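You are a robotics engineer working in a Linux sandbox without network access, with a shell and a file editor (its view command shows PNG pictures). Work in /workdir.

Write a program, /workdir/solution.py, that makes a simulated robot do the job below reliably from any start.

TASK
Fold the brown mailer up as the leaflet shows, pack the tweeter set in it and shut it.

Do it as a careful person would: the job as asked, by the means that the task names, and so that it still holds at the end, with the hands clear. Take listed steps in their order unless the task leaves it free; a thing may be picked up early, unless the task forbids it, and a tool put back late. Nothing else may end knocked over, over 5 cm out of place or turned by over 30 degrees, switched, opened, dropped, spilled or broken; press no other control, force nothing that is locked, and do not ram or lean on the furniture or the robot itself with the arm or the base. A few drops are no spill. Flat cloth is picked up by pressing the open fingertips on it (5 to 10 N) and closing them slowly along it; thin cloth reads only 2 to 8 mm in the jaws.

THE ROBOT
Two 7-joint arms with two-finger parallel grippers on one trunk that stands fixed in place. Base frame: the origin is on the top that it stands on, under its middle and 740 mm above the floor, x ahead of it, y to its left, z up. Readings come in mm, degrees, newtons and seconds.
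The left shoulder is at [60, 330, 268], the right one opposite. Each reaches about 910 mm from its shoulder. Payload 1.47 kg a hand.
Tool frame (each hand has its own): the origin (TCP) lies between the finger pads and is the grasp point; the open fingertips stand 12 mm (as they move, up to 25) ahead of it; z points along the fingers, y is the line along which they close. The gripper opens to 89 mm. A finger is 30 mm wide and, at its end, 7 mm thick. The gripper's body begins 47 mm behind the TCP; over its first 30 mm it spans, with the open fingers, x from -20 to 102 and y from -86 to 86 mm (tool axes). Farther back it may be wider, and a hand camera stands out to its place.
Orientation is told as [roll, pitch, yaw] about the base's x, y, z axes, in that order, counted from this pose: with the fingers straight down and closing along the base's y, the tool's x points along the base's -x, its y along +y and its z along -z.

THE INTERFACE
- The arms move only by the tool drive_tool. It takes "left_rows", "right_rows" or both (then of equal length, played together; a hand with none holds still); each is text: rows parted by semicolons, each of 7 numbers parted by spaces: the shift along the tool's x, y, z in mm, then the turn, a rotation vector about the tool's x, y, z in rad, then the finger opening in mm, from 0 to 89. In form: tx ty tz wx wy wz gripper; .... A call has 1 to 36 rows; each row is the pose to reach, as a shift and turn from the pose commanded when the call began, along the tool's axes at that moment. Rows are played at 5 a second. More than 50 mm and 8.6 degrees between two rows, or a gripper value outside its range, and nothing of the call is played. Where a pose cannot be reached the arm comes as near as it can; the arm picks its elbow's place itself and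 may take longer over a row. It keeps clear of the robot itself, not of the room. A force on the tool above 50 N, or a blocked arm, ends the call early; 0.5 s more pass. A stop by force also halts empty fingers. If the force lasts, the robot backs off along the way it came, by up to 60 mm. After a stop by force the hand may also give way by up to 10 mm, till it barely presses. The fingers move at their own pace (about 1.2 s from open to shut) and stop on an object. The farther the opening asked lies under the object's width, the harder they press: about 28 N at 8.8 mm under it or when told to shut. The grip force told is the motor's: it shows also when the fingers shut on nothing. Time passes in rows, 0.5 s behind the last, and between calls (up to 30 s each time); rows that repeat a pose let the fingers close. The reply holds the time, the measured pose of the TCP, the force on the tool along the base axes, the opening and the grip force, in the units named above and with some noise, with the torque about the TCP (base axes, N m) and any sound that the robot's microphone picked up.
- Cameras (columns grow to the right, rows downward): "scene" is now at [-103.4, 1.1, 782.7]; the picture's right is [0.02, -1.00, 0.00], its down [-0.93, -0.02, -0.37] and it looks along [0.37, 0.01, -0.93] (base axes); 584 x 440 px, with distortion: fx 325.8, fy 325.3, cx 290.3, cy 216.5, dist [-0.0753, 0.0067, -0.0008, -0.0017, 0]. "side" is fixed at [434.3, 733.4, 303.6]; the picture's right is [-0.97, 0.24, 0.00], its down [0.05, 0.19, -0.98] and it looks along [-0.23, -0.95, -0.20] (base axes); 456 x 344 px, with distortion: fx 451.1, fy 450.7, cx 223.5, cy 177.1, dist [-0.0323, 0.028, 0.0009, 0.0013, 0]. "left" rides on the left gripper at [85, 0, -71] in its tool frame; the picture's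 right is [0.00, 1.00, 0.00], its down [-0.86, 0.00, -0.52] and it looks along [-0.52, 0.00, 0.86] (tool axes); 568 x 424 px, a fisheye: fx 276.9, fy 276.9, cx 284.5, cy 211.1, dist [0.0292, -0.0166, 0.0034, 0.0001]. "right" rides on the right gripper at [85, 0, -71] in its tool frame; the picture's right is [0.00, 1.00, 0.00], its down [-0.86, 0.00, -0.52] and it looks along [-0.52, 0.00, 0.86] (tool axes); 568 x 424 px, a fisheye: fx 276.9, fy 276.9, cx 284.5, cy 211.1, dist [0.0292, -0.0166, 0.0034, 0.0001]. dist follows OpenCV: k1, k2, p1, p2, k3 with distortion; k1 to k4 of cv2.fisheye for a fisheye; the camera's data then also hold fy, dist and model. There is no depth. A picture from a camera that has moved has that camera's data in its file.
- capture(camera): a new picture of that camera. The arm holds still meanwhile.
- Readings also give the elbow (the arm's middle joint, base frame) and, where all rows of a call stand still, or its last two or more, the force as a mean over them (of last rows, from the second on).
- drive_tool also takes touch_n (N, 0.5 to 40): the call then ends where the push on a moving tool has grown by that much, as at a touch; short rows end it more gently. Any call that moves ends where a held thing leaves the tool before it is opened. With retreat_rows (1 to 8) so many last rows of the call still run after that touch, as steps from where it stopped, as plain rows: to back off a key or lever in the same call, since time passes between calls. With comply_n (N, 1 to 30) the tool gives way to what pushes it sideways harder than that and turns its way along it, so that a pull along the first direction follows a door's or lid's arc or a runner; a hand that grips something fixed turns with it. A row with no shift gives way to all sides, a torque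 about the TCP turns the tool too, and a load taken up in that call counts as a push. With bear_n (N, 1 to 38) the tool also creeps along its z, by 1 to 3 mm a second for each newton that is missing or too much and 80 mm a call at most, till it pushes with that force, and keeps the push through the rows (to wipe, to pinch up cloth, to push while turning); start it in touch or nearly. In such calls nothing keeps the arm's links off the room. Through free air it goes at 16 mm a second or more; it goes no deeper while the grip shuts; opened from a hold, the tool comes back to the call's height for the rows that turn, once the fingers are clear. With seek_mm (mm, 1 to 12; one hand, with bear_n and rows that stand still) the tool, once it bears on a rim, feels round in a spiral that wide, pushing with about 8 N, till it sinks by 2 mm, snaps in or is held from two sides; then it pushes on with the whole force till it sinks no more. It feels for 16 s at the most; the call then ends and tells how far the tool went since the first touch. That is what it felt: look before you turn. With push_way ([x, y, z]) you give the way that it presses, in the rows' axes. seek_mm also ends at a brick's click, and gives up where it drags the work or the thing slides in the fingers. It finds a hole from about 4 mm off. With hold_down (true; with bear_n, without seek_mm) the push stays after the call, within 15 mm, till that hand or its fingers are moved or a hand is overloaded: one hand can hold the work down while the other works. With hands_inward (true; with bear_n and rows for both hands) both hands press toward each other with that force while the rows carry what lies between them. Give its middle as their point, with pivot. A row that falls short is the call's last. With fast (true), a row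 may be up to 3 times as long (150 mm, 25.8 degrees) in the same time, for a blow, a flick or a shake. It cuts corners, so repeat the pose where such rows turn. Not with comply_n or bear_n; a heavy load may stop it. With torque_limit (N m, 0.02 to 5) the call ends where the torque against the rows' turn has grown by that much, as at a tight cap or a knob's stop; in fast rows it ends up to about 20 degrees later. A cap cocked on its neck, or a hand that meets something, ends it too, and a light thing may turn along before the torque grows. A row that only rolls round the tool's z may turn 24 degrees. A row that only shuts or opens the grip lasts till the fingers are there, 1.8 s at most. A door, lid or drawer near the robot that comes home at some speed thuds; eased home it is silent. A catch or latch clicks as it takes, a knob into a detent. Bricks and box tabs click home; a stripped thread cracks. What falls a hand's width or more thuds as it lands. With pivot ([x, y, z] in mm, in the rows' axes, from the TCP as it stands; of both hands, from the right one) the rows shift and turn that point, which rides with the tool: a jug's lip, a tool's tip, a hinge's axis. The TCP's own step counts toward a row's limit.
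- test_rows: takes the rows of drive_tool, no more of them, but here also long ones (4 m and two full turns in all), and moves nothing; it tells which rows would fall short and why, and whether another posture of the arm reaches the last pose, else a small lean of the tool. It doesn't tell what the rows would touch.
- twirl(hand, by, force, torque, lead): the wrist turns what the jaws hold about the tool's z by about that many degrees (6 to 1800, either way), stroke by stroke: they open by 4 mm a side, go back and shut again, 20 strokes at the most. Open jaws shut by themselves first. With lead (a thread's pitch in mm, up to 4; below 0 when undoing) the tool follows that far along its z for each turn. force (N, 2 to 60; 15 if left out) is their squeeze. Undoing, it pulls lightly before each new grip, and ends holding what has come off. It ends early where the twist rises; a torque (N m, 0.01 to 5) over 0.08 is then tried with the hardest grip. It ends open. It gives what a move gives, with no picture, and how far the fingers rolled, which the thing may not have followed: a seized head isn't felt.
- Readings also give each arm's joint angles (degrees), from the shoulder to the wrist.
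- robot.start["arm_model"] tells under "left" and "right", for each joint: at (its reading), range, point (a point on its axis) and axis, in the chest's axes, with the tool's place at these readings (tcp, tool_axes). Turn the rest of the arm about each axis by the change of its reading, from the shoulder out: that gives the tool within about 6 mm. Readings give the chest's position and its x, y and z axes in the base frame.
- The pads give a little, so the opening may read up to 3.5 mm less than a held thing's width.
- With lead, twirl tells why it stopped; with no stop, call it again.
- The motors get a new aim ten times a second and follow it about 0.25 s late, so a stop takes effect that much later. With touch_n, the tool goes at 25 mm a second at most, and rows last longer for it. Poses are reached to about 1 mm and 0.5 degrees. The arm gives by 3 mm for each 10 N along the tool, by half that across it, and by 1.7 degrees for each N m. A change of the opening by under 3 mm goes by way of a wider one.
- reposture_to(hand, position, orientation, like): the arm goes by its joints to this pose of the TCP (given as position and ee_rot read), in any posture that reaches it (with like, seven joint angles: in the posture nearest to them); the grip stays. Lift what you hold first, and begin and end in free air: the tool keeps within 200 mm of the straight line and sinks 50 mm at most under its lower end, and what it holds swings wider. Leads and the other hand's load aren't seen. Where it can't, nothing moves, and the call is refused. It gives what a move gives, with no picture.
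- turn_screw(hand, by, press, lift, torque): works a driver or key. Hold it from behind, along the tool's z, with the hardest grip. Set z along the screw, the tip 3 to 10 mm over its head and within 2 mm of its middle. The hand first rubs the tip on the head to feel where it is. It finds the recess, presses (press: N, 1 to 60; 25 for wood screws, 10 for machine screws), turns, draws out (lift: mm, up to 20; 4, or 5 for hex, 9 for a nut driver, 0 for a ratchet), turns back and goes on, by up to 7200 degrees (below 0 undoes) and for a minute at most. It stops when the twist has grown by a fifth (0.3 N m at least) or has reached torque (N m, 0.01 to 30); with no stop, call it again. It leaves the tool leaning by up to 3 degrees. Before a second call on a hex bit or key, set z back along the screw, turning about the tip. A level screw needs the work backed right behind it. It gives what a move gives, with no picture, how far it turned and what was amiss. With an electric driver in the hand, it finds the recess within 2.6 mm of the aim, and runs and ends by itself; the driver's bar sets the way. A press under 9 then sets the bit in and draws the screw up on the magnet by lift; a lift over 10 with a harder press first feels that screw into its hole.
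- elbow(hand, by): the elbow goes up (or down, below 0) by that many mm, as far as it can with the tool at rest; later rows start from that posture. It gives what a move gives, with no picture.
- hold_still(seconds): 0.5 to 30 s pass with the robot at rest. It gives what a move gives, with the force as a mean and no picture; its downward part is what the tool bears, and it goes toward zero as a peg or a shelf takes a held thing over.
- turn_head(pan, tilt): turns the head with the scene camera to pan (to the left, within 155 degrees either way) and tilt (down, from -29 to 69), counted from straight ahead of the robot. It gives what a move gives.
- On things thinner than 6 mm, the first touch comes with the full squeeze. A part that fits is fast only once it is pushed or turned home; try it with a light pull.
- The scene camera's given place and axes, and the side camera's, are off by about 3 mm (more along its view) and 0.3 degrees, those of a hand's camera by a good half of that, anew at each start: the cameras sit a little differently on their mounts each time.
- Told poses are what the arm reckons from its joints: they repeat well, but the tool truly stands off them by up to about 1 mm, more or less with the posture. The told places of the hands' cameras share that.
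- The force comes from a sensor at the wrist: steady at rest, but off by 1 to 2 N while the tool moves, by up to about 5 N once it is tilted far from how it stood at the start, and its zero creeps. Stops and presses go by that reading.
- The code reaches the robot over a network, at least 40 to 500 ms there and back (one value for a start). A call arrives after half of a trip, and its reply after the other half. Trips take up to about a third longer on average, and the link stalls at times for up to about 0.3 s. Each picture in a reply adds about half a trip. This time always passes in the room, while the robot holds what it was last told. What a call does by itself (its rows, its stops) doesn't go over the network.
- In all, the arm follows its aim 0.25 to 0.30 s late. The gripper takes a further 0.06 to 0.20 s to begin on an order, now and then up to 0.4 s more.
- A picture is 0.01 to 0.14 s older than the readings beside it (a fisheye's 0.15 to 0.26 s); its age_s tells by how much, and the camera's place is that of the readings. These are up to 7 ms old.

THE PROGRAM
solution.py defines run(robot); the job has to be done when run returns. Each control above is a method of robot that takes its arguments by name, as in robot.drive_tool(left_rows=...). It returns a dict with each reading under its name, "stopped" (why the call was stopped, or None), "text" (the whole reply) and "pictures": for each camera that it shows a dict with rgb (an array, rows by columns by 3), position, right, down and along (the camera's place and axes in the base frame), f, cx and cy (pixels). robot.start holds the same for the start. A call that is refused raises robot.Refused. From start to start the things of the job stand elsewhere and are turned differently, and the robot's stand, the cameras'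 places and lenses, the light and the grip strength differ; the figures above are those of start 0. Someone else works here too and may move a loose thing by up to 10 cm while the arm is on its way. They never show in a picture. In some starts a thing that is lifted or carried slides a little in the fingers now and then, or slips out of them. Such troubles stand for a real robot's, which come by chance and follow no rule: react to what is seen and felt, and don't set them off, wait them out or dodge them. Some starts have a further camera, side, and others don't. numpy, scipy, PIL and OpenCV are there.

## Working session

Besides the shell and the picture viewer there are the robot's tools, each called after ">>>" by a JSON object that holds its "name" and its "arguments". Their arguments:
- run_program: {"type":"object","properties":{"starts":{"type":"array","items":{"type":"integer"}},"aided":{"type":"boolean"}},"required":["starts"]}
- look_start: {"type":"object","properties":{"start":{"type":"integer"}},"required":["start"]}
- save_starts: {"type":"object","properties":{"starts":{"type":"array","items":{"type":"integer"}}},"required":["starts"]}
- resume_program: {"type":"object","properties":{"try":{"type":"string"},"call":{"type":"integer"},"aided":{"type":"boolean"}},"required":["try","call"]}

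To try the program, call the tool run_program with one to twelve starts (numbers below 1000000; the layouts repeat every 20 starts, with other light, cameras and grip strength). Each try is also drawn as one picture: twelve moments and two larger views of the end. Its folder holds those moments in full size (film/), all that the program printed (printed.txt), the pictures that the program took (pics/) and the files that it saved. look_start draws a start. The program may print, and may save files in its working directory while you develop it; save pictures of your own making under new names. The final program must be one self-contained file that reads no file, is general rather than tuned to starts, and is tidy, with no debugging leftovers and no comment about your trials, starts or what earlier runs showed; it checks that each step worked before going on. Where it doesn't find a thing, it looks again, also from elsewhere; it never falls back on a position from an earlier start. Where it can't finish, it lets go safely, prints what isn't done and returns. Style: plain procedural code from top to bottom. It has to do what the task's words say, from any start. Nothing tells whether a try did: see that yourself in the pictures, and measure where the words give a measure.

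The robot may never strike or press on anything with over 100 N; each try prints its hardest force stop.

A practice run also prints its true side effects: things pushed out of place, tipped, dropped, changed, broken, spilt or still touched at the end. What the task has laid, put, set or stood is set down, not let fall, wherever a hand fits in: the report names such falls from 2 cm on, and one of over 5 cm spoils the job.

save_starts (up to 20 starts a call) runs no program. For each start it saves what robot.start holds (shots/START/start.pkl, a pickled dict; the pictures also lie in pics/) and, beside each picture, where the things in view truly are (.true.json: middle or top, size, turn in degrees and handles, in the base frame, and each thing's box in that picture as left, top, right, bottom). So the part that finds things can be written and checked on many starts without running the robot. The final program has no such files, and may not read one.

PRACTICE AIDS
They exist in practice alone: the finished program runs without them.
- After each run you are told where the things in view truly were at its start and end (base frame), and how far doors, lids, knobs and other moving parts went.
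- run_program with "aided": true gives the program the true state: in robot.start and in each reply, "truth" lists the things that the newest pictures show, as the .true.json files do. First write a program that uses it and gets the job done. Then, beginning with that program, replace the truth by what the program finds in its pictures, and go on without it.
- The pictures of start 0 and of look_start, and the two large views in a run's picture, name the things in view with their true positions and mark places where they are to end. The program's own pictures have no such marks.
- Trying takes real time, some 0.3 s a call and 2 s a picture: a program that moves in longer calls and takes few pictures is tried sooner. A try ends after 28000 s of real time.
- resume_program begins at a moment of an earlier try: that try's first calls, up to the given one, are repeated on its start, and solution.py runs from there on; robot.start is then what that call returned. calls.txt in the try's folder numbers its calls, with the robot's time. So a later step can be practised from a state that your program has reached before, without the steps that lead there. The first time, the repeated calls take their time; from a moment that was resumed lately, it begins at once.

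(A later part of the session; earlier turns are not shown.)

View /workdir/v.png

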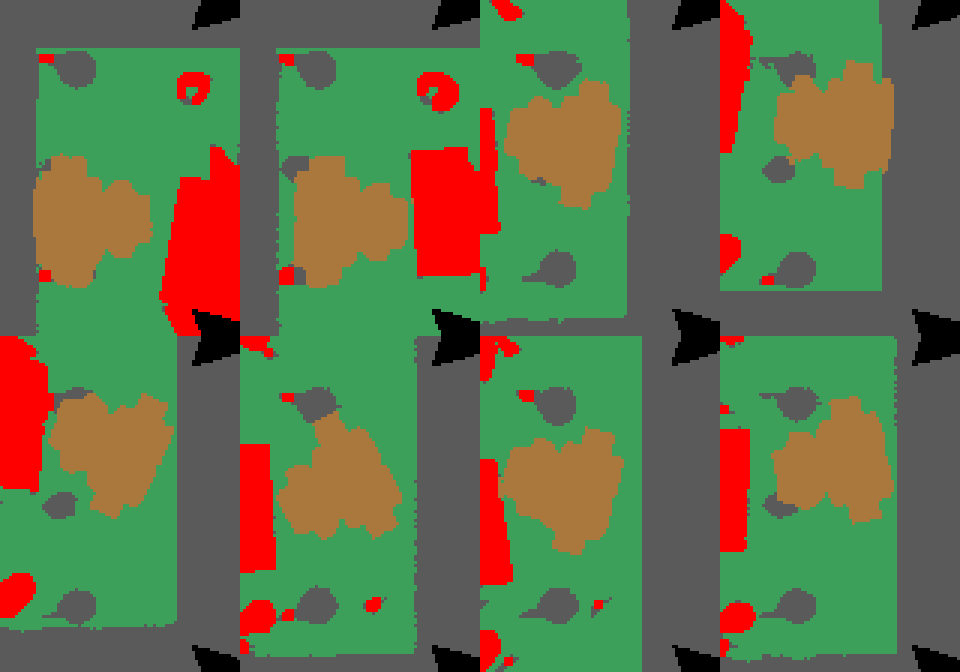

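```bash
cd /workdir; wc -l dev/p*.py; cat dev/p1.py
```

```text
  478 dev/p1.py
  238 dev/p2.py
  253 dev/p3.py
  449 dev/p4.py
   76 dev/p9.py
 1494 total
"""Fold the mailer, pack the tweeter set in it and shut it.

Units are mm, degrees and newtons. The mailer's frame has its origin under the middle of the base panel,
x to the right, y toward the lid and z up; s = +1 or -1 names its right or left side.
A pose is (TCP position, tool axes, finger opening) in the robot's base frame; None keeps that part.
"""
import contextlib
import itertools
import re

import cv2
import numpy as np
from scipy.spatial.transform import Rotation

HANDS = ("left", "right")
OTHER = {"left": "right", "right": "left"}
SIDE = {"left": 1, "right": -1}
UP = np.array([0.0, 0.0, 1.0])
STRAIGHT_DOWN = np.diag([-1.0, 1.0, -1.0])
TRAVEL_Z = 272  # the TCP clears the upright lid at this height
REST_ROLL = 100

FLAT_STATION = np.array([208.0, -145.0, 0.0])  # a place (x, y, yaw) where both arms reach the flat blank

# The robot's own posts as (x, y, radius, height), and a hand as balls (x, y, z, radius) in its tool frame.
POSTS = np.array([[0, 0, 50, 62], [45, 0, 30, 92], [-15, 0, 25, 900], [60, 330, 63, 20], [60, -330, 63, 20],
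                  [60, 330, 52, 330], [60, -330, 52, 330]], float)
SHUT_HAND = np.array([[0, 0, 10, 17], [0, 0, -25, 30], [0, 0, -70, 52], [0, 0, -135, 52], [0, 0, -200, 45],
                      [93, 0, -82, 24]], float)
OPEN_HAND = np.vstack([SHUT_HAND, [[0, y * s, z, r] for s in (1, -1) for y, z, r in ((46, 0, 15), (68, -50, 22))]])


def rectangle(x0, x1, y0, y1):
    return [(x0, y0), (x1, y0), (x1, y1), (x0, y1)]


def blank_panels():
    """The die-cut blank: name -> (parent, point on the crease, axis of the crease, outline)."""
    flap = [(82.5, 219.2), (82.5, 248), (77, 260), (65, 265)]
    panels = {
        "base": (None, None, None, rectangle(-98.3, 98.3, -56.5, 56.5)),
        "front": ("base", (0, -56.5, 0), (-1, 0, 0), rectangle(-95, 95, -109.7, -56.5)),
        "back": ("base", (0, 56.5, 0), (1, 0, 0), rectangle(-95, 95, 56.5, 109.3)),
        "lid": ("back", (0, 109.3, 0), (1, 0, 0), rectangle(-87, 87, 109.3, 219.2)),
        "flap": ("lid", (0, 219.2, 0), (1, 0, 0), flap + [(-x, y) for x, y in reversed(flap)]),
    }
    ear = [(95, 58), (147.5, 58), (147.5, 90), (124, 104), (95, 106)]
    for s in (1, -1):
        for name, parent, crease, outline in (
                ("front ear", "front", 95, [(x, -y) for x, y in ear]),
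                ("back ear", "back", 95, ear),
                ("outer", "base", 98.3, rectangle(98.3, 151.3, -56, 56)),
                ("top", ("outer", s), 151.3, rectangle(151.3, 158, -53.5, 53.5)),
                ("inner", ("top", s), 158, [(158, -53), (208.5, -50.5), (208.5, 50.5), (158, 53)]),
                ("wing", "lid", 87, [(87, 111), (100, 116), (122, 138), (132, 158), (132, 196), (87, 215)])):
            panels[name, s] = (parent, (s * crease, 0, 0), (0, -s, 0), [(s * x, y) for x, y in outline])
    return panels


def rim_points(outline):
    """Points along an outline, and the outline's direction at each."""
    corners = np.array([(x, y, 0.0) for x, y in outline])
    points, ways = [], []
    for a, b in zip(corners, np.roll(corners, -1, axis=0)):
        length = np.linalg.norm(b - a)
        shares = np.linspace(0.02, 0.98, int(length / 7) + 2)
        points += [a + (b - a) * u for u in shares]
        ways += [(b - a) / length] * len(shares)
    return np.array(points), np.array(ways)


PANELS = blank_panels()
RIMS = {name: rim_points(panel[3]) for name, panel in PANELS.items()}
RIM_ENDS = np.cumsum([len(points) for points, _ in RIMS.values()])[:-1]
HINGES = [name for name in PANELS if name != "base"]
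PLACE = ["x", "y", "yaw"]

BOT = {}    # the robot, its last readings, and what each hand was last told
MODEL = {}  # the mailer's place and hinge angles, and the corrections of the hand cameras' mounts
ROOM = {}   # what is known of the table and of the tweeter set


class Mishap(Exception):
    """A step went wrong and may be tried again."""


class Unfinished(Exception):
    """A step could not be done."""


# ---------------------------------------------------------------- geometry

def rot(axis, angle):
    axis = np.eye(3)["xyz".index(axis)] if isinstance(axis, str) else np.asarray(axis, float)
    return cv2.Rodrigues(axis * np.radians(angle))[0]


def cos(angle):
    return np.cos(np.radians(angle))


def sin(angle):
    return np.sin(np.radians(angle))


def wrap(angle):
    return (angle + 180) % 360 - 180


def turn_between(a, b):
    return Rotation.from_matrix(a.T @ b).as_rotvec()


def blend(a, b, share):
    return a @ cv2.Rodrigues(turn_between(a, b) * share)[0]


def axes(z, x):
    """Tool axes with the fingers along z and the camera toward x."""
    z = np.asarray(z, float) / np.linalg.norm(z)
    x = np.asarray(x, float) - z * (z @ x)
    x /= np.linalg.norm(x)
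    return np.column_stack([x, np.cross(z, x), z])


def upright(camera, lean=(0, 0)):
    """Tool axes with the fingers down, the camera toward (x, y) and the wrist leaning toward +x and +y."""
    return axes([*-np.tan(np.radians(lean)), -1], [*camera, 0])


def reach_of(opening):
    """How far the fingertips stand ahead of the TCP at this opening."""
    return np.sqrt(55 ** 2 - (opening / 2 - 9) ** 2) - 30


def place():
    return np.array([MODEL[key] for key in PLACE])


def world_way(way):
    return rot("z", MODEL["yaw"]) @ np.asarray(way, float)


def local_way(way):
    return rot("z", -MODEL["yaw"]) @ np.asarray(way, float)


def local_point(point):
    return local_way(np.subtract(point, [MODEL["x"], MODEL["y"], 0]))


def panel_frames(model):
    """The turn and shift that take each panel from the flat blank to its place in the mailer's frame."""
    frames = {"base": (np.eye(3), 1.5 * UP)}
    for name in HINGES:
        parent, crease, axis, _ = PANELS[name]
        (turn, origin), fold = frames[parent], rot(axis, model[name])
        frames[name] = (turn @ fold, origin + turn @ (crease - fold @ crease))
    return frames


def on_panel(name, x, y):
    """Where a point of the flat blank is now, in the mailer's frame."""
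    turn, origin = panel_frames(MODEL)[name]
    return turn @ [x, y, 0] + origin


def stands_at(station, mm=13, deg=5):
    return np.linalg.norm(place()[:2] - station[:2]) < mm and abs(wrap(MODEL["yaw"] - station[2])) < deg


def at(point, tool, opening=0, spot=(0, 0, 0), frame=None):
    """The pose that puts the fingertips' middle (or a spot beside it) on a point of the mailer or another frame."""
    x, y, yaw = place() if frame is None else frame
    turn = rot("z", yaw)
    return turn @ (point - tool @ (np.array([0, 0, reach_of(opening)]) + spot)) + [x, y, 0], turn @ tool, opening


def side_at(point, tool, way):
    """The pose that puts the lower edge of the shut fingers' narrow side, the one facing way, on a point."""
    return at(point, tool, 0, (15 * np.sign(tool[:2, 0] @ way), 0, 0))


def pinch_at(point, tool, opening, frame=None):
    """The pose, at an opening, from which the fingertips shut on a point."""
    return at(point, tool, frame=frame)[:2] + (opening,)


def moved(pose, way):
    return pose[0] + world_way(way), pose[1], pose[2]


def in_frames(points, frames):
    """The base frame's x and y of points that ride in each of many frames (x, y, yaw)."""
    c, s = cos(frames[..., 2:]), sin(frames[..., 2:])
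    return (frames[..., :1] + c * points[:, 0] - s * points[:, 1],
            frames[..., 1:2] + s * points[:, 0] + c * points[:, 1])


# ---------------------------------------------------------------- moving

def measured(hand):
    reading = BOT["reading"]
    turn = Rotation.from_euler("xyz", reading[hand + "_ee_rot"], degrees=True).as_matrix()
    return np.array(reading[hand + "_position"], float), turn @ STRAIGHT_DOWN


def width(hand):
    return BOT["reading"][hand + "_grip_width"]


def carrying(hand):
    return aim(hand)[2] < 45 and 50 < width(hand) < 61


def clicked():
    return any(line.startswith("heard") and "click" in line for line in BOT["reading"]["text"].splitlines())


def fingertips(hand):
    position, tool = measured(hand)
    return local_point(position + tool[:, 2] * reach_of(width(hand)))


def force(hand):
    return local_way(BOT["reading"][hand + "_wrist_force"])


def aim(hand):
    return BOT["aim"][hand]


def set_aim(hand, position, tool):
    BOT["aim"][hand] = (position, tool, aim(hand)[2])


def wait(seconds):
    BOT["reading"] = BOT["robot"].hold_still(seconds=seconds)


def in_steps(ways, mm, deg):
    """Cut the hands' ways into rows that run together and keep within the step sizes."""
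    now = {hand: aim(hand) for hand in ways}
    rows = {hand: [] for hand in ways}
    for poses in zip(*ways.values()):
        goal = {hand: tuple(old if new is None else new for old, new in zip(now[hand], pose))
                for hand, pose in zip(ways, poses)}
        count = max(max(np.linalg.norm(goal[hand][0] - now[hand][0]) / mm,
                        np.degrees(np.linalg.norm(turn_between(now[hand][1], goal[hand][1]))) / deg)
                    for hand in ways)
        count = max(1, int(np.ceil(count - 1e-6)))
        for hand in ways:
            (p, tool, g), (q, end, h) = now[hand], goal[hand]
            rows[hand] += [(p + (q - p) * u, blend(tool, end, u), g + (h - g) * u)
                           for u in np.arange(1, count + 1) / count]
        now = goal
    return rows


def rows_text(hand, rows):
    origin, frame, _ = aim(hand)
    return "; ".join("%.2f %.2f %.2f %.5f %.5f %.5f %.1f" % (*frame.T @ (p - origin), *turn_between(frame, tool), g)
                     for p, tool, g in rows)


def nearest_on(line, position):
    """The index of the row that a stopped hand was heading for, and the pose on its line where it stands."""
    best = None
    for index, (a, b) in enumerate(zip(line, line[1:])):
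        step = b[0] - a[0]
        share = np.clip((position - a[0]) @ step / (step @ step + 1e-9), 0, 1)
        miss = np.linalg.norm(a[0] + step * share - position)
        if best is None or miss < best[0]:
            best = (miss, index, (a[0] + step * share, blend(a[1], b[1], share), b[2]))
    return best[1:]


def drive(ways, mm=40, deg=8, loaded=False, **options):
    """Move hands through lists of poses together. Tells whether a touch (touch_n) ended the move."""
    rows = in_steps(ways, mm, deg)
    while left := min(len(way) for way in rows.values()):
        count = min([left, 36] + [index for hand in rows for index, row in enumerate(rows[hand][:36])
                                  if np.linalg.norm(turn_between(aim(hand)[1], row[1])) > 2.8])
        reply = BOT["robot"].drive_tool(**{hand + "_rows": rows_text(hand, rows[hand][:count]) for hand in rows},
                                        **options)
        BOT["reading"] = reply
        stop = reply["stopped"]
        if not stop:
            for hand in rows:
                BOT["aim"][hand] = rows[hand][count - 1]
                if hand + " hand out of reach" in reply["text"]:
                    short = np.linalg.norm(measured(hand)[0] - aim(hand)[0])
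                    if short > 2:
                        set_aim(hand, *measured(hand))
                    if short > 6:
                        raise Mishap("the %s hand fell %.0f mm short" % (hand, short))
        else:
            touched = "as much as was asked" in stop
            done = 0
            for hand in rows:
                index, BOT["aim"][hand] = nearest_on([aim(hand)] + rows[hand][:count], measured(hand)[0])
                done = max(done, index)
                if not touched:
                    set_aim(hand, *measured(hand))
            if touched:
                return True
            if loaded or "held thing left" not in stop:
                raise Mishap(stop.split(";")[0])
            count = min(done + 1, left - 1)
        rows = in_steps({hand: rows[hand][count:] for hand in rows}, 48, 8.5)
    return False


def go(hand, *poses, **options):
    return drive({hand: poses}, **options)


def shift(hand, way, **options):
    return go(hand, moved(aim(hand), way), **options)


def grip(hand, opening):
    go(hand, (None, None, opening))


def outward(hand, position, fingers):
    """The way from an arm's base to its wrist, as x + iy."""
    return complex(*(position - 247 * fingers)[:2]) - complex(60, 330 * SIDE[hand])


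def lean_and_roll(hand, pose):
    """A pose's lean as a rotation vector, and how far its camera is turned outward from the arm's own direction."""
    position, tool, _ = pose
    axis = np.cross(-UP, tool[:, 2])
    lean = axis / max(np.linalg.norm(axis), 1e-9) * np.arccos(np.clip(-tool[2, 2], -1, 1))
    camera = complex(*(cv2.Rodrigues(-lean)[0] @ tool[:, 0])[:2])
    return lean, SIDE[hand] * np.angle(camera / outward(hand, position, tool[:, 2]), deg=True)


def rolled(hand, out, roll):
    camera = out * np.exp(1j * np.radians(SIDE[hand] * roll))
    return upright((camera.real, camera.imag))


def flight(hand, start, pose):
    """Poses from a start to a pose that keep the wrist and the camera off the arm's own base."""
    (lean0, roll0), (lean1, roll1) = lean_and_roll(hand, start), lean_and_roll(hand, pose)
    count = int(max(abs(roll1 - roll0) / 31, np.linalg.norm(pose[0] - start[0]) / 78)) + 1
    poses = []
    for u in np.arange(1, count) / count:
        position = start[0] + (pose[0] - start[0]) * u
        lean = cv2.Rodrigues(lean0 + (lean1 - lean0) * u)[0]
        out = outward(hand, position, -lean[:, 2])
        position[:2] += np.array([out.real, out.imag]) * max(0, 225 / abs(out) - 1)
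        poses.append((position, lean @ rolled(hand, out, roll0 + (roll1 - roll0) * u), pose[2]))
    return poses + [pose]


def rest_pose(hand, roll=REST_ROLL, opening=89):
    """A hand's place beside the work, from where its camera sees it."""
    position = np.array([300.0, 290 * SIDE[hand], 280])
    return position, rolled(hand, outward(hand, position, -UP), roll), opening


def reposture(hand, pose):
    """Go to a high pose by the joints, into a posture with the elbow turned a little inward."""
    position, tool, _ = pose
    roll = lean_and_roll(hand, pose)[1]
    elbow = max(8, 14 + 0.13 * roll)
    BOT["reading"] = BOT["robot"].reposture_to(
        hand=hand, position=[float(v) for v in position],
        orientation=[float(v) for v in Rotation.from_matrix(tool @ STRAIGHT_DOWN).as_euler("xyz", degrees=True)],
        like=[float(v) for v in (-9 - 0.8 * elbow, -52, elbow, 146, 0.8 * elbow, 87, roll - 0.9 * elbow)])
    set_aim(hand, *measured(hand))


def lift_elbow(hand):
    """Bring an elbow that has sunk to one side back up."""
    for _ in range(4):
        joints = BOT["reading"][hand + "_joint angles"]
        if abs(sin(joints[1]) * sin(joints[2])) > 0.42:
            height = BOT["reading"][hand + "_elbow"][2]
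            BOT["reading"] = BOT["robot"].elbow(hand=hand, by=float(np.clip((570 - height) / 3, 4, 60)))
    set_aim(hand, *measured(hand))


def resting(hand):
    return np.linalg.norm(aim(hand)[0] - rest_pose(hand)[0]) < 5


def travel(hand, pose, height=TRAVEL_Z):
    """Go up, across and down to a pose. A long roll would swing the elbow, so it is done by the joints, at the rest."""
    def fly(goal):
        position, tool, opening = aim(hand)
        top = (np.r_[position[:2], max(height, position[2])], tool, opening)
        way = [top, *flight(hand, top, (np.r_[goal[0][:2], max(height, goal[0][2])], *goal[1:])), goal]
        for part in (way[:len(way) // 2], way[len(way) // 2:]) if len(way) > 5 else (way,):
            go(hand, *part, part[-1])
            lift_elbow(hand)

    other = OTHER[hand]
    if resting(other) and np.linalg.norm((pose[0] - aim(other)[0])[:2]) < 170:
        shift(other, local_way([30, 90 * SIDE[other], 0]))
    now, then = lean_and_roll(hand, aim(hand))[1], lean_and_roll(hand, pose)[1]
    if abs(then - now) > 125:
        if not resting(hand):
            fly(rest_pose(hand, np.clip(now, -140, 140), aim(hand)[2]))
        reposture(hand, rest_pose(hand, np.clip(then, -140, 140)))
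    fly(pose)


def come_in(hand, pose, offset, height=TRAVEL_Z):
    """Travel to an offset from a pose and go the rest of the way with care."""
    travel(hand, moved(pose, offset), height)
    if go(hand, pose, mm=5, touch_n=7):
        raise Mishap("the %s hand met something on its way in" % hand)


def bear(hand, newtons, aside=(0, 0, 0)):
    """Press straight down, and keep pressing after the call."""
    position, tool, opening = aim(hand)
    position = position + world_way(aside)
    BOT["holder"] = hand
    BOT["reading"] = BOT["robot"].drive_tool(
        **{hand + "_rows": rows_text(hand, [(position, tool, opening)] * 5)},
        bear_n=newtons, hold_down=True, push_way=[float(v) for v in tool.T @ -UP])
    if BOT["reading"]["stopped"]:
        set_aim(hand, *measured(hand))
    else:
        set_aim(hand, np.r_[position[:2], measured(hand)[0][2] - 0.3 * newtons], tool)


def rest(hand):
    """Take a hand to its rest, and set its elbow right."""
    with contextlib.suppress(Mishap):
        if not resting(hand):
            travel(hand, rest_pose(hand))
    astray = abs(BOT["reading"][hand + "_joint angles"][2] - 27) + abs(lean_and_roll(hand, aim(hand))[1] - REST_ROLL)
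    if astray > 16 or not resting(hand):
        reposture(hand, rest_pose(hand))


def release(hand):
    """Take a hand off the work. What it carries is set down first, and what it pinches is let go."""
    if aim(hand)[2] + 1.5 < width(hand) and (BOT["holder"] != hand or aim(hand)[2] == 0):
        if carrying(hand):
            shift(hand, -UP * (aim(hand)[0][2] - 22), mm=4, touch_n=4)
        grip(hand, min(89, width(hand) + 27))
    elif BOT["holder"] == hand:
        go(hand, *[(measured(hand)[0] + height * UP, None, None) for height in (3, 14)], mm=5)
    if BOT["holder"] == hand:
        BOT["holder"] = None
    position, tool, _ = aim(hand)
    if position[2] < TRAVEL_Z - 30:
        away = position - tool[:, 2] * 25
        go(hand, (away, None, None), mm=12)
        go(hand, (np.r_[away[:2], TRAVEL_Z], None, None), (None, None, None))
        set_aim(hand, *measured(hand))


def hands_apart():
    return np.linalg.norm((aim("left")[0] - aim("right")[0])[:2])


def freest_first():
    """The hands, beginning with the one whose rest lies farther from the other hand."""
    return sorted(HANDS, key=lambda hand: -np.linalg.norm(rest_pose(hand)[0] - aim(OTHER[hand])[0]))


def withdraw():
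    """Bring both hands to rest. The one that holds the mailer down lets go last, and else the lower one."""
    first, second = sorted(HANDS, key=lambda hand: (hand == BOT["holder"], -round(aim(hand)[0][2] / 60)))
    release(first)
    if BOT["holder"] or aim(second)[0][2] < aim(first)[0][2] - 100 and hands_apart() < 200:
        rest(first)
    release(second)
    for hand in freest_first():
        rest(hand)
```

```bash
cd /workdir; cat dev/p4.py
```

```text
# ---------------------------------------------------------------- holding and moving the mailer

def worker(s):
    """The hand that works on a side of the mailer at the side stations."""
    return "right" if s > 0 else "left"


def side_station(s):
    """The place for work on a side: lid away from the robot, and as far out as the table and what is on it allow."""
    return np.array([ROOM["work x"], 50.0 * s, -90.0])


def hold_down(hand, point, tool, newtons, opening=0):
    """Press a panel on the table, without pushing it sideways, and look where that left the mailer."""
    withdraw()
    come_in(hand, at([*point, 14], tool, opening), 45 * UP)
    zero = force(hand)
    if not go(hand, at([*point, -3], tool, opening), mm=2, touch_n=3):
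        raise Mishap("there was nothing under the fingers")
    for share in (0.35, 0.7, 1, 1, 1, 1):
        x, y, z = force(hand) - zero
        if z > 0.85 * newtons and np.hypot(x, y) < 1.5:
            break
        bear(hand, share * newtons, (0.5 * x, 0.5 * y, 0))
    look()
    if np.linalg.norm(fingertips(hand)[:2] - point) > 12 or (force(hand) - zero)[2] < 0.6 * newtons:
        raise Mishap("the hold on the mailer failed")


def hold_base(s):
    """Bring a side of the mailer within reach of its worker, and press the base down with the other hand."""
    hand = OTHER[worker(s)]
    if BOT["holder"] != hand or not stands_at(side_station(s), 22, 9):
        bring_to(side_station(s))
        hold_down(hand, (-58 * s, -11), upright((-s, 0), (-10 * s, 0)), 28, 32)


def pinch(hand):
    grip(hand, 0)
    if not 1.5 < width(hand) < 6:
        raise Mishap("the %s hand's fingers missed the card" % hand)


def pinch_front(hand, x, tool):
    """Take the front wall between the fingers; they stay above a tweeter set that lies behind it."""
    depth, opening = (-99, 26) if tweeter_packed() else (-85, 42)
    point = on_panel("front", x, depth)
    withdraw()
    come_in(hand, pinch_at(point, tool, opening), 42 * UP)
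    pinch(hand)
    return point


def hold_front(hand):
    """Keep the box still by its front wall."""
    if BOT["holder"] != hand or width(hand) > 6:
        s = -SIDE[hand]
        pinch_front(hand, 45 * s, upright((s, 0), (8 * s, 0)))
        bear(hand, 8)
        look()


def plan_slide(station):
    """The most comfortable pinch on the front wall, and a clear way to a station: (hand, x, tool, frames)."""
    outline = rim({**MODEL, **dict.fromkeys(PLACE, 0)})[0]
    options = []
    for power in (1, 0.7, 0.5):
        frames = place() + (station - place()) * np.linspace(0, 1, 14)[:, None] ** [power, power, 1]
        swept = map_at("taken", *in_frames(outline[outline[:, 2] < 50], frames)).sum(1)
        for hand, x, lean, camera in itertools.product(HANDS, (0, 25, -25, 45, -45), (0, 10, -10, 22, -22), (1, -1)):
            tool = upright((camera, 0), (lean, 0))
            pose = pinch_at(on_panel("front", x, -85), tool, 0, (0, 0, 0))
            room = min(45, elbow_room(hand, pose, frames, SHUT_HAND).min())
            across = max(0, (-SIDE[hand] * in_frames(pose[0][None], frames)[1]).max() - 150)
            options.append((room - across / 2 - abs(lean) / 5 - 10 * (swept.max() - swept[0]), hand, x, tool, frames))
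    return max(options, key=lambda option: option[0])[1:]


def bring_to(station, mm=13, deg=5):
    """Slide the mailer to a station by its front wall."""
    if not stands_at(station, mm, deg):
        hand, x, tool, frames = plan_slide(station)
        point = pinch_front(hand, x, tool)
        poses = [pinch_at(point + 0.5 * UP, tool, 0, frame) for frame in frames]
        tweeter, packed = ROOM["tweeter"] - place(), tweeter_packed()
        try:
            for part in (poses[:5], poses[5:10], poses[10:]):
                go(hand, *part, mm=15, deg=4, loaded=True)
                lift_elbow(hand)
        finally:
            reached = frames[np.argmin([np.linalg.norm(pose[0] - aim(hand)[0]) for pose in poses])]
            if packed:
                ROOM["tweeter"] = reached + rot("z", reached[2] - MODEL["yaw"]) @ tweeter
            MODEL.update(zip(PLACE, reached))
        withdraw()


# ---------------------------------------------------------------- the front and back walls

def touch_table(hand, edge, way, tool):
    """Set the fingers' narrow side down just off an edge, a hair above the table. Gives the force at rest."""
    outside = edge - 8 * way
    come_in(hand, side_at(outside + 7 * UP, tool, way[:2]), 20 * UP)
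    zero = force(hand)
    for _ in range(3):
        go(hand, side_at(outside - 1.5 * UP, tool, way[:2]), mm=1, touch_n=2)
        if fingertips(hand)[2] < 2.3 + np.abs(aim(hand)[1][2, :2]) @ [15, 7]:
            shift(hand, 0.3 * UP)
            return zero
        if (force(hand) - zero)[2] > 3:
            break
    raise Mishap("the fingers came down on the card")


def press_edge(hand, way, newtons, zero):
    """Go ahead till the fingers push on an edge with about this force."""
    origin, push = aim(hand)[0], 0
    for _ in range(10):
        if push < 1:
            shift(hand, 12 * way, mm=1, touch_n=3)
        go(hand, *[moved(aim(hand), way * min(5, (newtons - push) / 2.8))] * 2)
        push = (zero - force(hand)) @ way
        if push > 0.85 * newtons:
            return
        if np.linalg.norm(aim(hand)[0] - origin) > 25:
            break
    raise Mishap("the fingers found no edge to push on")


def fold_edge(hand, hinge, edge, way, length, tools, top, dwell):
    """Fold a flat panel over to top degrees by its free edge, which friction alone lifts off the table."""
    edge, way = np.array([*edge, 0.0]), np.array([*way, 0.0])
    crease = edge + length * way + 1.5 * UP

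    def push(angle):
        if angle < 90:
            ahead, height = np.interp(angle, [20, 60], [3, 0.5]) - length * cos(angle), length * sin(angle) - 10
        else:
            ahead, height = 0.5 * sin(angle) - (length - 10) * cos(angle), (length - 10) * sin(angle) - 1.5 * cos(angle)
        return side_at(crease + ahead * way + height * UP, blend(*tools, np.interp(angle, [50, 100], [0, 1])), way[:2])

    if MODEL[hinge] < 15:
        zero = touch_table(hand, edge, way, tools[0])
        low = aim(hand)
        press_edge(hand, way, 18, zero)
        go(hand, *[moved(aim(hand), length * ((1 - cos(a)) * way + sin(a) * UP)) for a in (8, 16, 24, 30)])
        go(hand, moved(low, 15 * UP), low)
        press_edge(hand, way, 9, zero)
    else:
        come_in(hand, moved(push(max(MODEL[hinge], 20)), -12 * way), 25 * UP)
    go(hand, *[push(a) for a in (20, 26, 33, 40, *range(50, top, 10), top, top) if a > MODEL[hinge]])
    if dwell:
        wait(dwell)
    back = top / 2 - 15
    go(hand, *[push(a) for a in np.arange(top, back, -12)], push(back), moved(push(back), 10 * (UP - way)))


def fold_front():
    hold_down("left", (42, 40), upright((-0.9, -0.4), (18, 25)), 30)
    tools = upright((0, -1), (10, 0)), upright((0, -1), (15, -10))
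    fold_edge("right", "front", (42, -109.7), (0, 1), 53.2, tools, 158, 9)
    withdraw()


def raise_flap():
    """Stand the tuck flap up, as a handle for the lid."""
    bring_to(FLAT_STATION)
    hold_down("right", (10, 150), upright((0.8, -0.6), (14, -22)), 30)
    tools = upright((0, 1), (12, 0)), upright((0, 1), (15, 5))
    fold_edge("left", "flap", (10, 265), (0, -1), 45.8, tools, 120, 0)
    withdraw()


def raise_back():
    """Swing the lid over by the tuck flap, so that the back wall stays about two thirds up."""
    def pose(angle, slope, opening=0, depth=20):
        radius = np.interp(angle, [90, 114], [162.7, 161])
        along = np.array([0, cos(slope), sin(slope)])
        point = np.array([-35, 56.5 + radius * cos(angle), 1.5 + radius * sin(angle)]) + depth * along
        return pinch_at(point, axes(-along - [0.25, 0, 0], [1, 0, 0]), opening)

    def swing(angles):
        go("left", *[pose(a, np.interp(a, [100, 150], [85, 105])) for a in angles if a > start])

    bring_to(FLAT_STATION)
    x = np.clip(ROOM["far edge"] - 18 - MODEL["x"], 45, 78)
    hold_down("right", (x, -15), upright((0, -1), (58 - 0.3 * x, -5)), 25)
    start = MODEL["back"] + 0.67 * MODEL["lid"]
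    come_in("left", pose(start, 85, 72), (10, 5, 45))
    pinch("left")
    try:
        swing(range(5, 106, 5))
        BOT["holder"] = None
        shift("right", 25 * UP, mm=10)
        go("right", *[moved(aim("right"), way) for way in ((110, -90, 110), (170, -260, 150))])
        swing((110, 115, 120, 120))
        wait(8)
    finally:
        _, y, z = fingertips("left")
        top = np.degrees(np.arctan2(z - 21, y - 56.5))
        if top > 82:
            go("left", *[pose(a, np.interp(a, [100, 150], [85, 105])) for a in (*np.arange(top, 82, -6), 82)])
    grip("left", 40)
    go("left", pose(82, 85, 40, 90))
    withdraw()


def press_back(s):
    """Lay the lid forward and press the back wall far over, so that it springs back to upright."""
    s, station = (s, side_station(s)) if ROOM["ahead"] > 460 else (1, FLAT_STATION + [0, -5, -15])
    hand, tool = OTHER[worker(s)], upright((-s, 0), (-8 * s, 5))

    def lead(y, z):
        return at([30 * s, y + 7, z + 1], tool)

    def behind(angle, distance):
        wall, lid = min(distance, 53), max(distance - 53, 0)
        return lead(56.5 + wall * cos(angle) + lid * cos(angle + 5) + 1.5 * sin(angle),
                    1.5 + wall * sin(angle) + lid * sin(angle + 5) - 1.5 * cos(angle))

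    bring_to(station)
    hold_down(worker(s), (170 * s, 0), upright((s, 0), (10 * s, 0)), 25, 70)
    _, y, z = on_panel("flap", 0, 265)
    come_in(hand, lead(y + 14, z - 35), 45 * UP)
    go(hand, behind(85, 165), *[behind(*spot) for spot in (
        (95, 148), (110, 145), (118, 125), (125, 100), (130, 70), (134, 52), (138, 46), (145, 44), (152, 42),
        (160, 41), (160, 41))], mm=12)
    wait(9)
    go(hand, *[behind(*spot) for spot in ((150, 43), (136, 48), (125, 100), (110, 145), (95, 148), (80, 148))],
       lead(100, 160), lead(100, 245), mm=15)
    withdraw()


# ---------------------------------------------------------------- the ears and the side walls

def ear_pose(s, end, angle, back=0):
    """The shut fingers behind an ear of the back wall (end 1) or of the front wall (end -1), under the lid's wing."""
    if end > 0:
        radius = np.interp(angle, [30, 90], [46, 36])
        tool = upright((-s * np.interp(angle, [30, 90], [0, 0.35]), -1),
                       (s * np.interp(angle, [30, 60, 160], [36, 31, 33]), np.interp(angle, [30, 70, 130], [8, 0, -10])))
    else:
        radius, back = 35, back + np.interp(angle, [30, 90], [4, 0])
        tool = upright((0, -1), (s * np.interp(angle, [60, 150], [0, 10]), np.interp(angle, [0, 90], [8, 3])))
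    along = np.array([s * cos(angle), -end * sin(angle), 0])
    inward = np.array([-s * sin(angle), -end * cos(angle), 0])
    thickness = np.abs(inward @ tool[:, :2]) @ [15, 7]
    return at([95 * s, 58.5 * end, 13] + along * radius - inward * (1.5 + back + thickness), tool)


def fold_ear(s, end):
    hand, start, top = worker(s), *((-18, 156) if end > 0 else (-38, 150))
    hold_base(s)
    come_in(hand, ear_pose(s, end, start, 10), (25 * s, 6, 45) if end > 0 else (0, -5, 45))
    go(hand, *[ear_pose(s, end, a) for a in (start, *range(0, 136, 15), top)])
    wait(8)
    go(hand, *[ear_pose(s, end, a) for a in (135, 120, 105, 90, 75)])
    go(hand, at([140 * s, 0, 75], upright((0, -1), (15 * s, 0))) if end > 0 else moved(aim(hand), (5 * s, 0, 60)))


def right_walls(s):
    """Push the front and back walls upright, so that their ears lie in the side wall's fold."""
    hand, front, back = worker(s), upright((0, -1), (5 * s, 5)), upright((0, -1), (10 * s, 0))
    travel(hand, side_at([60 * s, -88, 35], front, (0, 1)))
    go(hand, *[side_at([60 * s, y, z], front, (0, 1)) for y, z in ((-58, 35), (-58, 35), (-80, 35))], mm=10)
    behind = on_panel("flap", 0, 265)[1] + 30
    go(hand, side_at([60 * s, -80, 100], front, (0, 1)), *[side_at([x * s, y, z], back, (0, -1)) for x, y, z in (
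        (160, -40, 215), (160, behind, 215), (60, behind, 160))])
    go(hand, *[side_at([60 * s, y, 160], back, (0, -1)) for y in (46, 46, behind)], mm=15)
    go(hand, *[side_at([160 * s, y, 215], back, (0, -1)) for y in (behind, 0)])


def lift_side(s):
    """Lift the three side panels by their free edge and lay the inner wall over the ears."""
    hand, way = worker(s), np.array([-s, 0, 0.0])

    def lift(start, angles, newtons):
        origin, more = aim(hand), 0
        for angle in angles:
            length = 110 - more - np.interp(angle - start, [0, 14], [0, 1.8])
            go(hand, moved(origin, way * (110 * cos(start) - length * cos(angle))
                           + UP * (length * sin(angle) - 110 * sin(start))), mm=4)
            push = (force(hand) - zero) @ (UP * sin(angle) - way * cos(angle))
            more += np.clip((newtons - push) / 4, -1, 1)

    def lead(x, z, turn=1):
        tool = upright((-s * cos(90 * turn), -sin(90 * turn)), (0, 8 * (1 - turn)))
        return at([s * (x + np.abs(tool[0, :2]) @ [15, 7]), -12 * turn, z], tool)

    zero = touch_table(hand, np.array([208.5 * s, 0, 0]), way, upright((-s, 0), (0, 8)))
    low = aim(hand)
    press_edge(hand, way, 11, zero)
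    lift(0, (5, 11, 17, 24), 10)
    go(hand, moved(low, 30 * UP), moved(low, 0.3 * UP))
    press_edge(hand, way, 3.5, zero)
    lift(6, (12, 20, 32, 48, 66), 2.5)
    go(hand, *[lead(*spot) for spot in (
        (128, 88, 0.33), (114, 88, 0.67), (100, 86), (85, 84), (72, 76), (64, 66), (62, 60))], mm=12)
    go(hand, *[straddle(s, 69, 69 + gap, 60, gap / 3) for gap in range(5, 51, 5)], straddle(s, 75, 112, 60, 16))


def straddle(s, inner, outer, height, lean=0):
    """The fingers astride a side wall, with their pads at two distances from the mailer's middle."""
    opening = (outer - inner) / cos(lean)
    return at([s * (inner + outer) / 2, -12, height - opening / 2 * sin(lean)], upright((0, -1), (lean * s, 0)), opening)


def roll_side(s):
    """Roll a side wall over the ears and squeeze it till its tabs click into the base."""
    hand = worker(s)
    hold_base(s)
    rolling = [(82, 106, 58, 16), (85, 103, 55, 16), (85, 103, 51, 16), (85, 103, 44, 13), (82, 103, 34, 8),
               (76, 104, 22, 0), (72, 106, 10, 0)]
    if MODEL["outer", s] < 25:
        right_walls(s)
        look()
        lift_side(s)
    elif MODEL["outer", s] < 75:
        come_in(hand, straddle(s, 105, 155, 80, 35), 30 * UP)
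        go(hand, straddle(s, 56, 106, 76, 35), straddle(s, 64, 106, 60, 16), mm=5)
    else:
        rolling = rolling[-1:]
        come_in(hand, straddle(s, 60, 112, 20), 50 * UP)
    for spots in (rolling, [(78, 106, 13), (84, 106, 16), (88, 106, 19), (92, 106, 22), (96, 106, 25)],
                  [(95, 99, 26)], [(95, 99, 20)], [(95, 99, 16)]):
        go(hand, *[straddle(s, *spot) for spot in spots + spots[-1:]], mm=3)
        ROOM["latched", s] = clicked()
        if clicked() or force(hand)[2] > 30:
            break
    grip(hand, 30)
    shift(hand, 60 * UP, mm=20)


# ---------------------------------------------------------------- the lid, and what goes under it

def wing_pose(s, x, y, opening, z=120):
    """The hand leaning out beside the lid, with the lower corner of its rear finger's pad at (x, y) from the lid."""
    return at([s * (x + 15 * cos(55)), 57.5 + y + opening / 2, z - 15 * sin(55)], upright((s, 0), (s * 55, 0)), opening)


def fold_wing(s):
    """Push a wing forward, then squeeze it against the lid so that it springs back to square."""
    hand = worker(s)
    hold_front(OTHER[hand])
    tilt = on_panel("lid", 0, 165)[1] - 57.5
    forward = [wing_pose(s, 87 + r * cos(a) + 1.5 * sin(a),
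                         7 + 1.5 * cos(a) - r * sin(a) - np.interp(a, [0, 20, 60, 90], [0, 7, 5, 0]), 0,
                         np.interp(a, [30, 90], [110, 120]))
               for a, r in ((-20, 38), (0, 38), (15, 38), (30, 38), (45, 37), (60, 35), (75, 33), (90, 31))]
    squeeze = [wing_pose(s, *spot) for spot in ((89, -24, 48), (78, -20, 38), (68, -15, 28), (62, -5, 10))]
    come_in(hand, moved(forward[0], (0, max(tilt, 0), 0)), (35 * s, 8, 0))
    go(hand, *forward, *[wing_pose(s, 89, -24, opening) for opening in range(6, 48, 6)], *squeeze, squeeze[-1], mm=6)
    wait(5)
    go(hand, *squeeze[-2::-1], wing_pose(s, 150, -24, 48, 125), mm=10)


def along_lid(lid, flap, distance, hinge):
    """A point on the tuck flap, and the flap's direction. lid counts forward from upright; hinge is the lid's y."""
    along = np.array([0, -sin(lid + flap), cos(lid + flap)])
    return np.array([0, hinge - 110 * sin(lid), 54.3 + 110 * cos(lid)]) + distance * along, along


def fold_tuck(s):
    """Fold the tuck flap forward, and the lid back out of the way."""
    hand = worker(s)

    def pose(lid, flap, opening=0, distance=26):
        point, along = along_lid(lid, flap, distance, 57.5)
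        return pinch_at(point + [45 * s, 0, 0], axes(-along, [-s, 0, 0]), opening)

    hold_front(OTHER[hand])
    lid, flap = MODEL["back"] + MODEL["lid"] - 90, MODEL["flap"]
    come_in(hand, pose(lid, flap, 56), 35 * along_lid(lid, flap, 0, 0)[1])
    pinch(hand)
    go(hand, *[pose(*spot) for spot in ((-10, 10), (-20, 20), (-30, 32), (-40, 44), (-48, 56), (-55, 68), (-60, 80),
                                        (-60, 92), (-60, 115)) if spot[1] > flap], mm=15, deg=6)
    wait(6)
    go(hand, *[pose(*spot) for spot in ((-52, 92), (-44, 80), (-34, 68), (-25, 60))], mm=15, deg=6)
    grip(hand, 44)
    go(hand, pose(-25, 60, 44, 86))
    withdraw()


def pack_tweeter(s):
    """Carry the tweeter set low to the box's side, lift it over the wall and set it on the base."""
    hand = worker(s)
    bring_to(side_station(s))
    withdraw()
    routes = [[np.array([*(place()[:2] + world_way([x * s, y, 0])[:2]), MODEL["yaw"] + turn])
               for x, y in ((190, -25), (0, -25), (0, -2))] for turn in (0, 180)]
    point, tool, (beside, over, goal) = take_tweeter(hand, routes)
    ROOM["tweeter"] = beside
    go(hand, *flight(hand, aim(hand), holding_pose(point, tool, beside, 10)), mm=20, deg=6, loaded=True)
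    way = [holding_pose(point, tool, frame, height) for frame, height in ((beside, 72), (over, 72), (goal, 66))]
    go(hand, *way, mm=25, loaded=True)
    if not set_down(hand, point, tool, goal, 68):
        go(hand, *way[::-1], mm=25, loaded=True)
        set_down(hand, point, tool, beside, 85)
        raise Mishap("the tweeter set caught on its way into the box")
    shift(hand, (0, -25, 45))
    spot_tweeter(hand, 33)


def tweeter_packed():
    x, y, _ = local_point([*ROOM["tweeter"][:2], 0])
    skew = abs(sin(ROOM["tweeter"][2] - MODEL["yaw"]))
    return abs(x) < 22 and -13 + 60 * skew < y < 27 - 60 * skew


def flap_pose(s, lid, flap, up=0):
    """The fingers' narrow side on the outside of the tuck flap."""
    tool = upright((0, -1), (10 * s, np.interp(lid + flap, [100, 130, 185], [0, -8, -16])))
    distance, beyond = (46, 22) if lid + flap < 90 else (np.interp(lid, [0, 45, 72], [24, 32, 25]), 0)
    point, along = along_lid(lid, flap, distance, np.interp(lid, [10, 50], [62, 60]))
    return side_at(point + 1.5 * np.array([0, along[2], -along[1]]) + [5 * s, beyond, up], tool, (0, 1))


def lid_pose(s, lid, distance, clear=0):
    """The fingers' narrow side on the outside of the lid."""
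    point = [5 * s, 60 - distance * sin(lid), 54.3 + distance * cos(lid)] + (1.5 + clear) * np.array([0, cos(lid), sin(lid)])
    return side_at(point, upright((0, 1), (10 * s, np.interp(lid, [10, 50, 85], [20, 14, 0]))), (0, -1))


def shut_lid(s):
    """One hand keeps the tuck flap bent and leads it in behind the front wall, while the other lowers the lid."""
    s, station = (s, side_station(s)) if ROOM["work x"] > 255 else (-1, side_station(-1) - [0, 20, 25])
    guide, pusher = worker(s), worker(-s)
    bring_to(station, 25, 12)
    withdraw()
    lid = MODEL["back"] + MODEL["lid"] - 90
    travel(guide, flap_pose(s, lid, MODEL["flap"], 20))
    go(guide, *[flap_pose(s, *spot) for spot in ((lid, MODEL["flap"]), (-32, 75), (-36, 90), (-38, 102), (-28, 102),
                                                  (-18, 102), (-8, 102), (2, 102), (8, 102))], mm=8)
    travel(pusher, lid_pose(-s, 8, 78, 25))
    go(pusher, lid_pose(-s, 8, 78))
    spots = ((14, 102), (20, 103), (28, 104), (36, 106), (44, 109), (52, 114), (58, 117), (64, 118), (68, 118), (72, 118))
    for part in (spots[:6], spots[6:]):
        if drive({guide: [flap_pose(s, *spot) for spot in part],
                  pusher: [lid_pose(-s, lid + np.interp(lid, [20, 50], [0, 3]), np.interp(lid, [8, 20, 48, 72], [78, 70, 38, 40]))
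                           for lid, _ in part]}, mm=4, touch_n=16):
            raise Mishap("the lid caught on its way down")
    go(pusher, lid_pose(-s, 82, 40), mm=3)
    go(guide, *[moved(aim(guide), way) for way in ((0, -8, 10), (0, -12, 60))], mm=8)
    go(pusher, *[lid_pose(-s, lid, 40) for lid in (88, 94, 97)], mm=2)
    wait(8)
    shift(pusher, 30 * UP, mm=3)
    withdraw()
```

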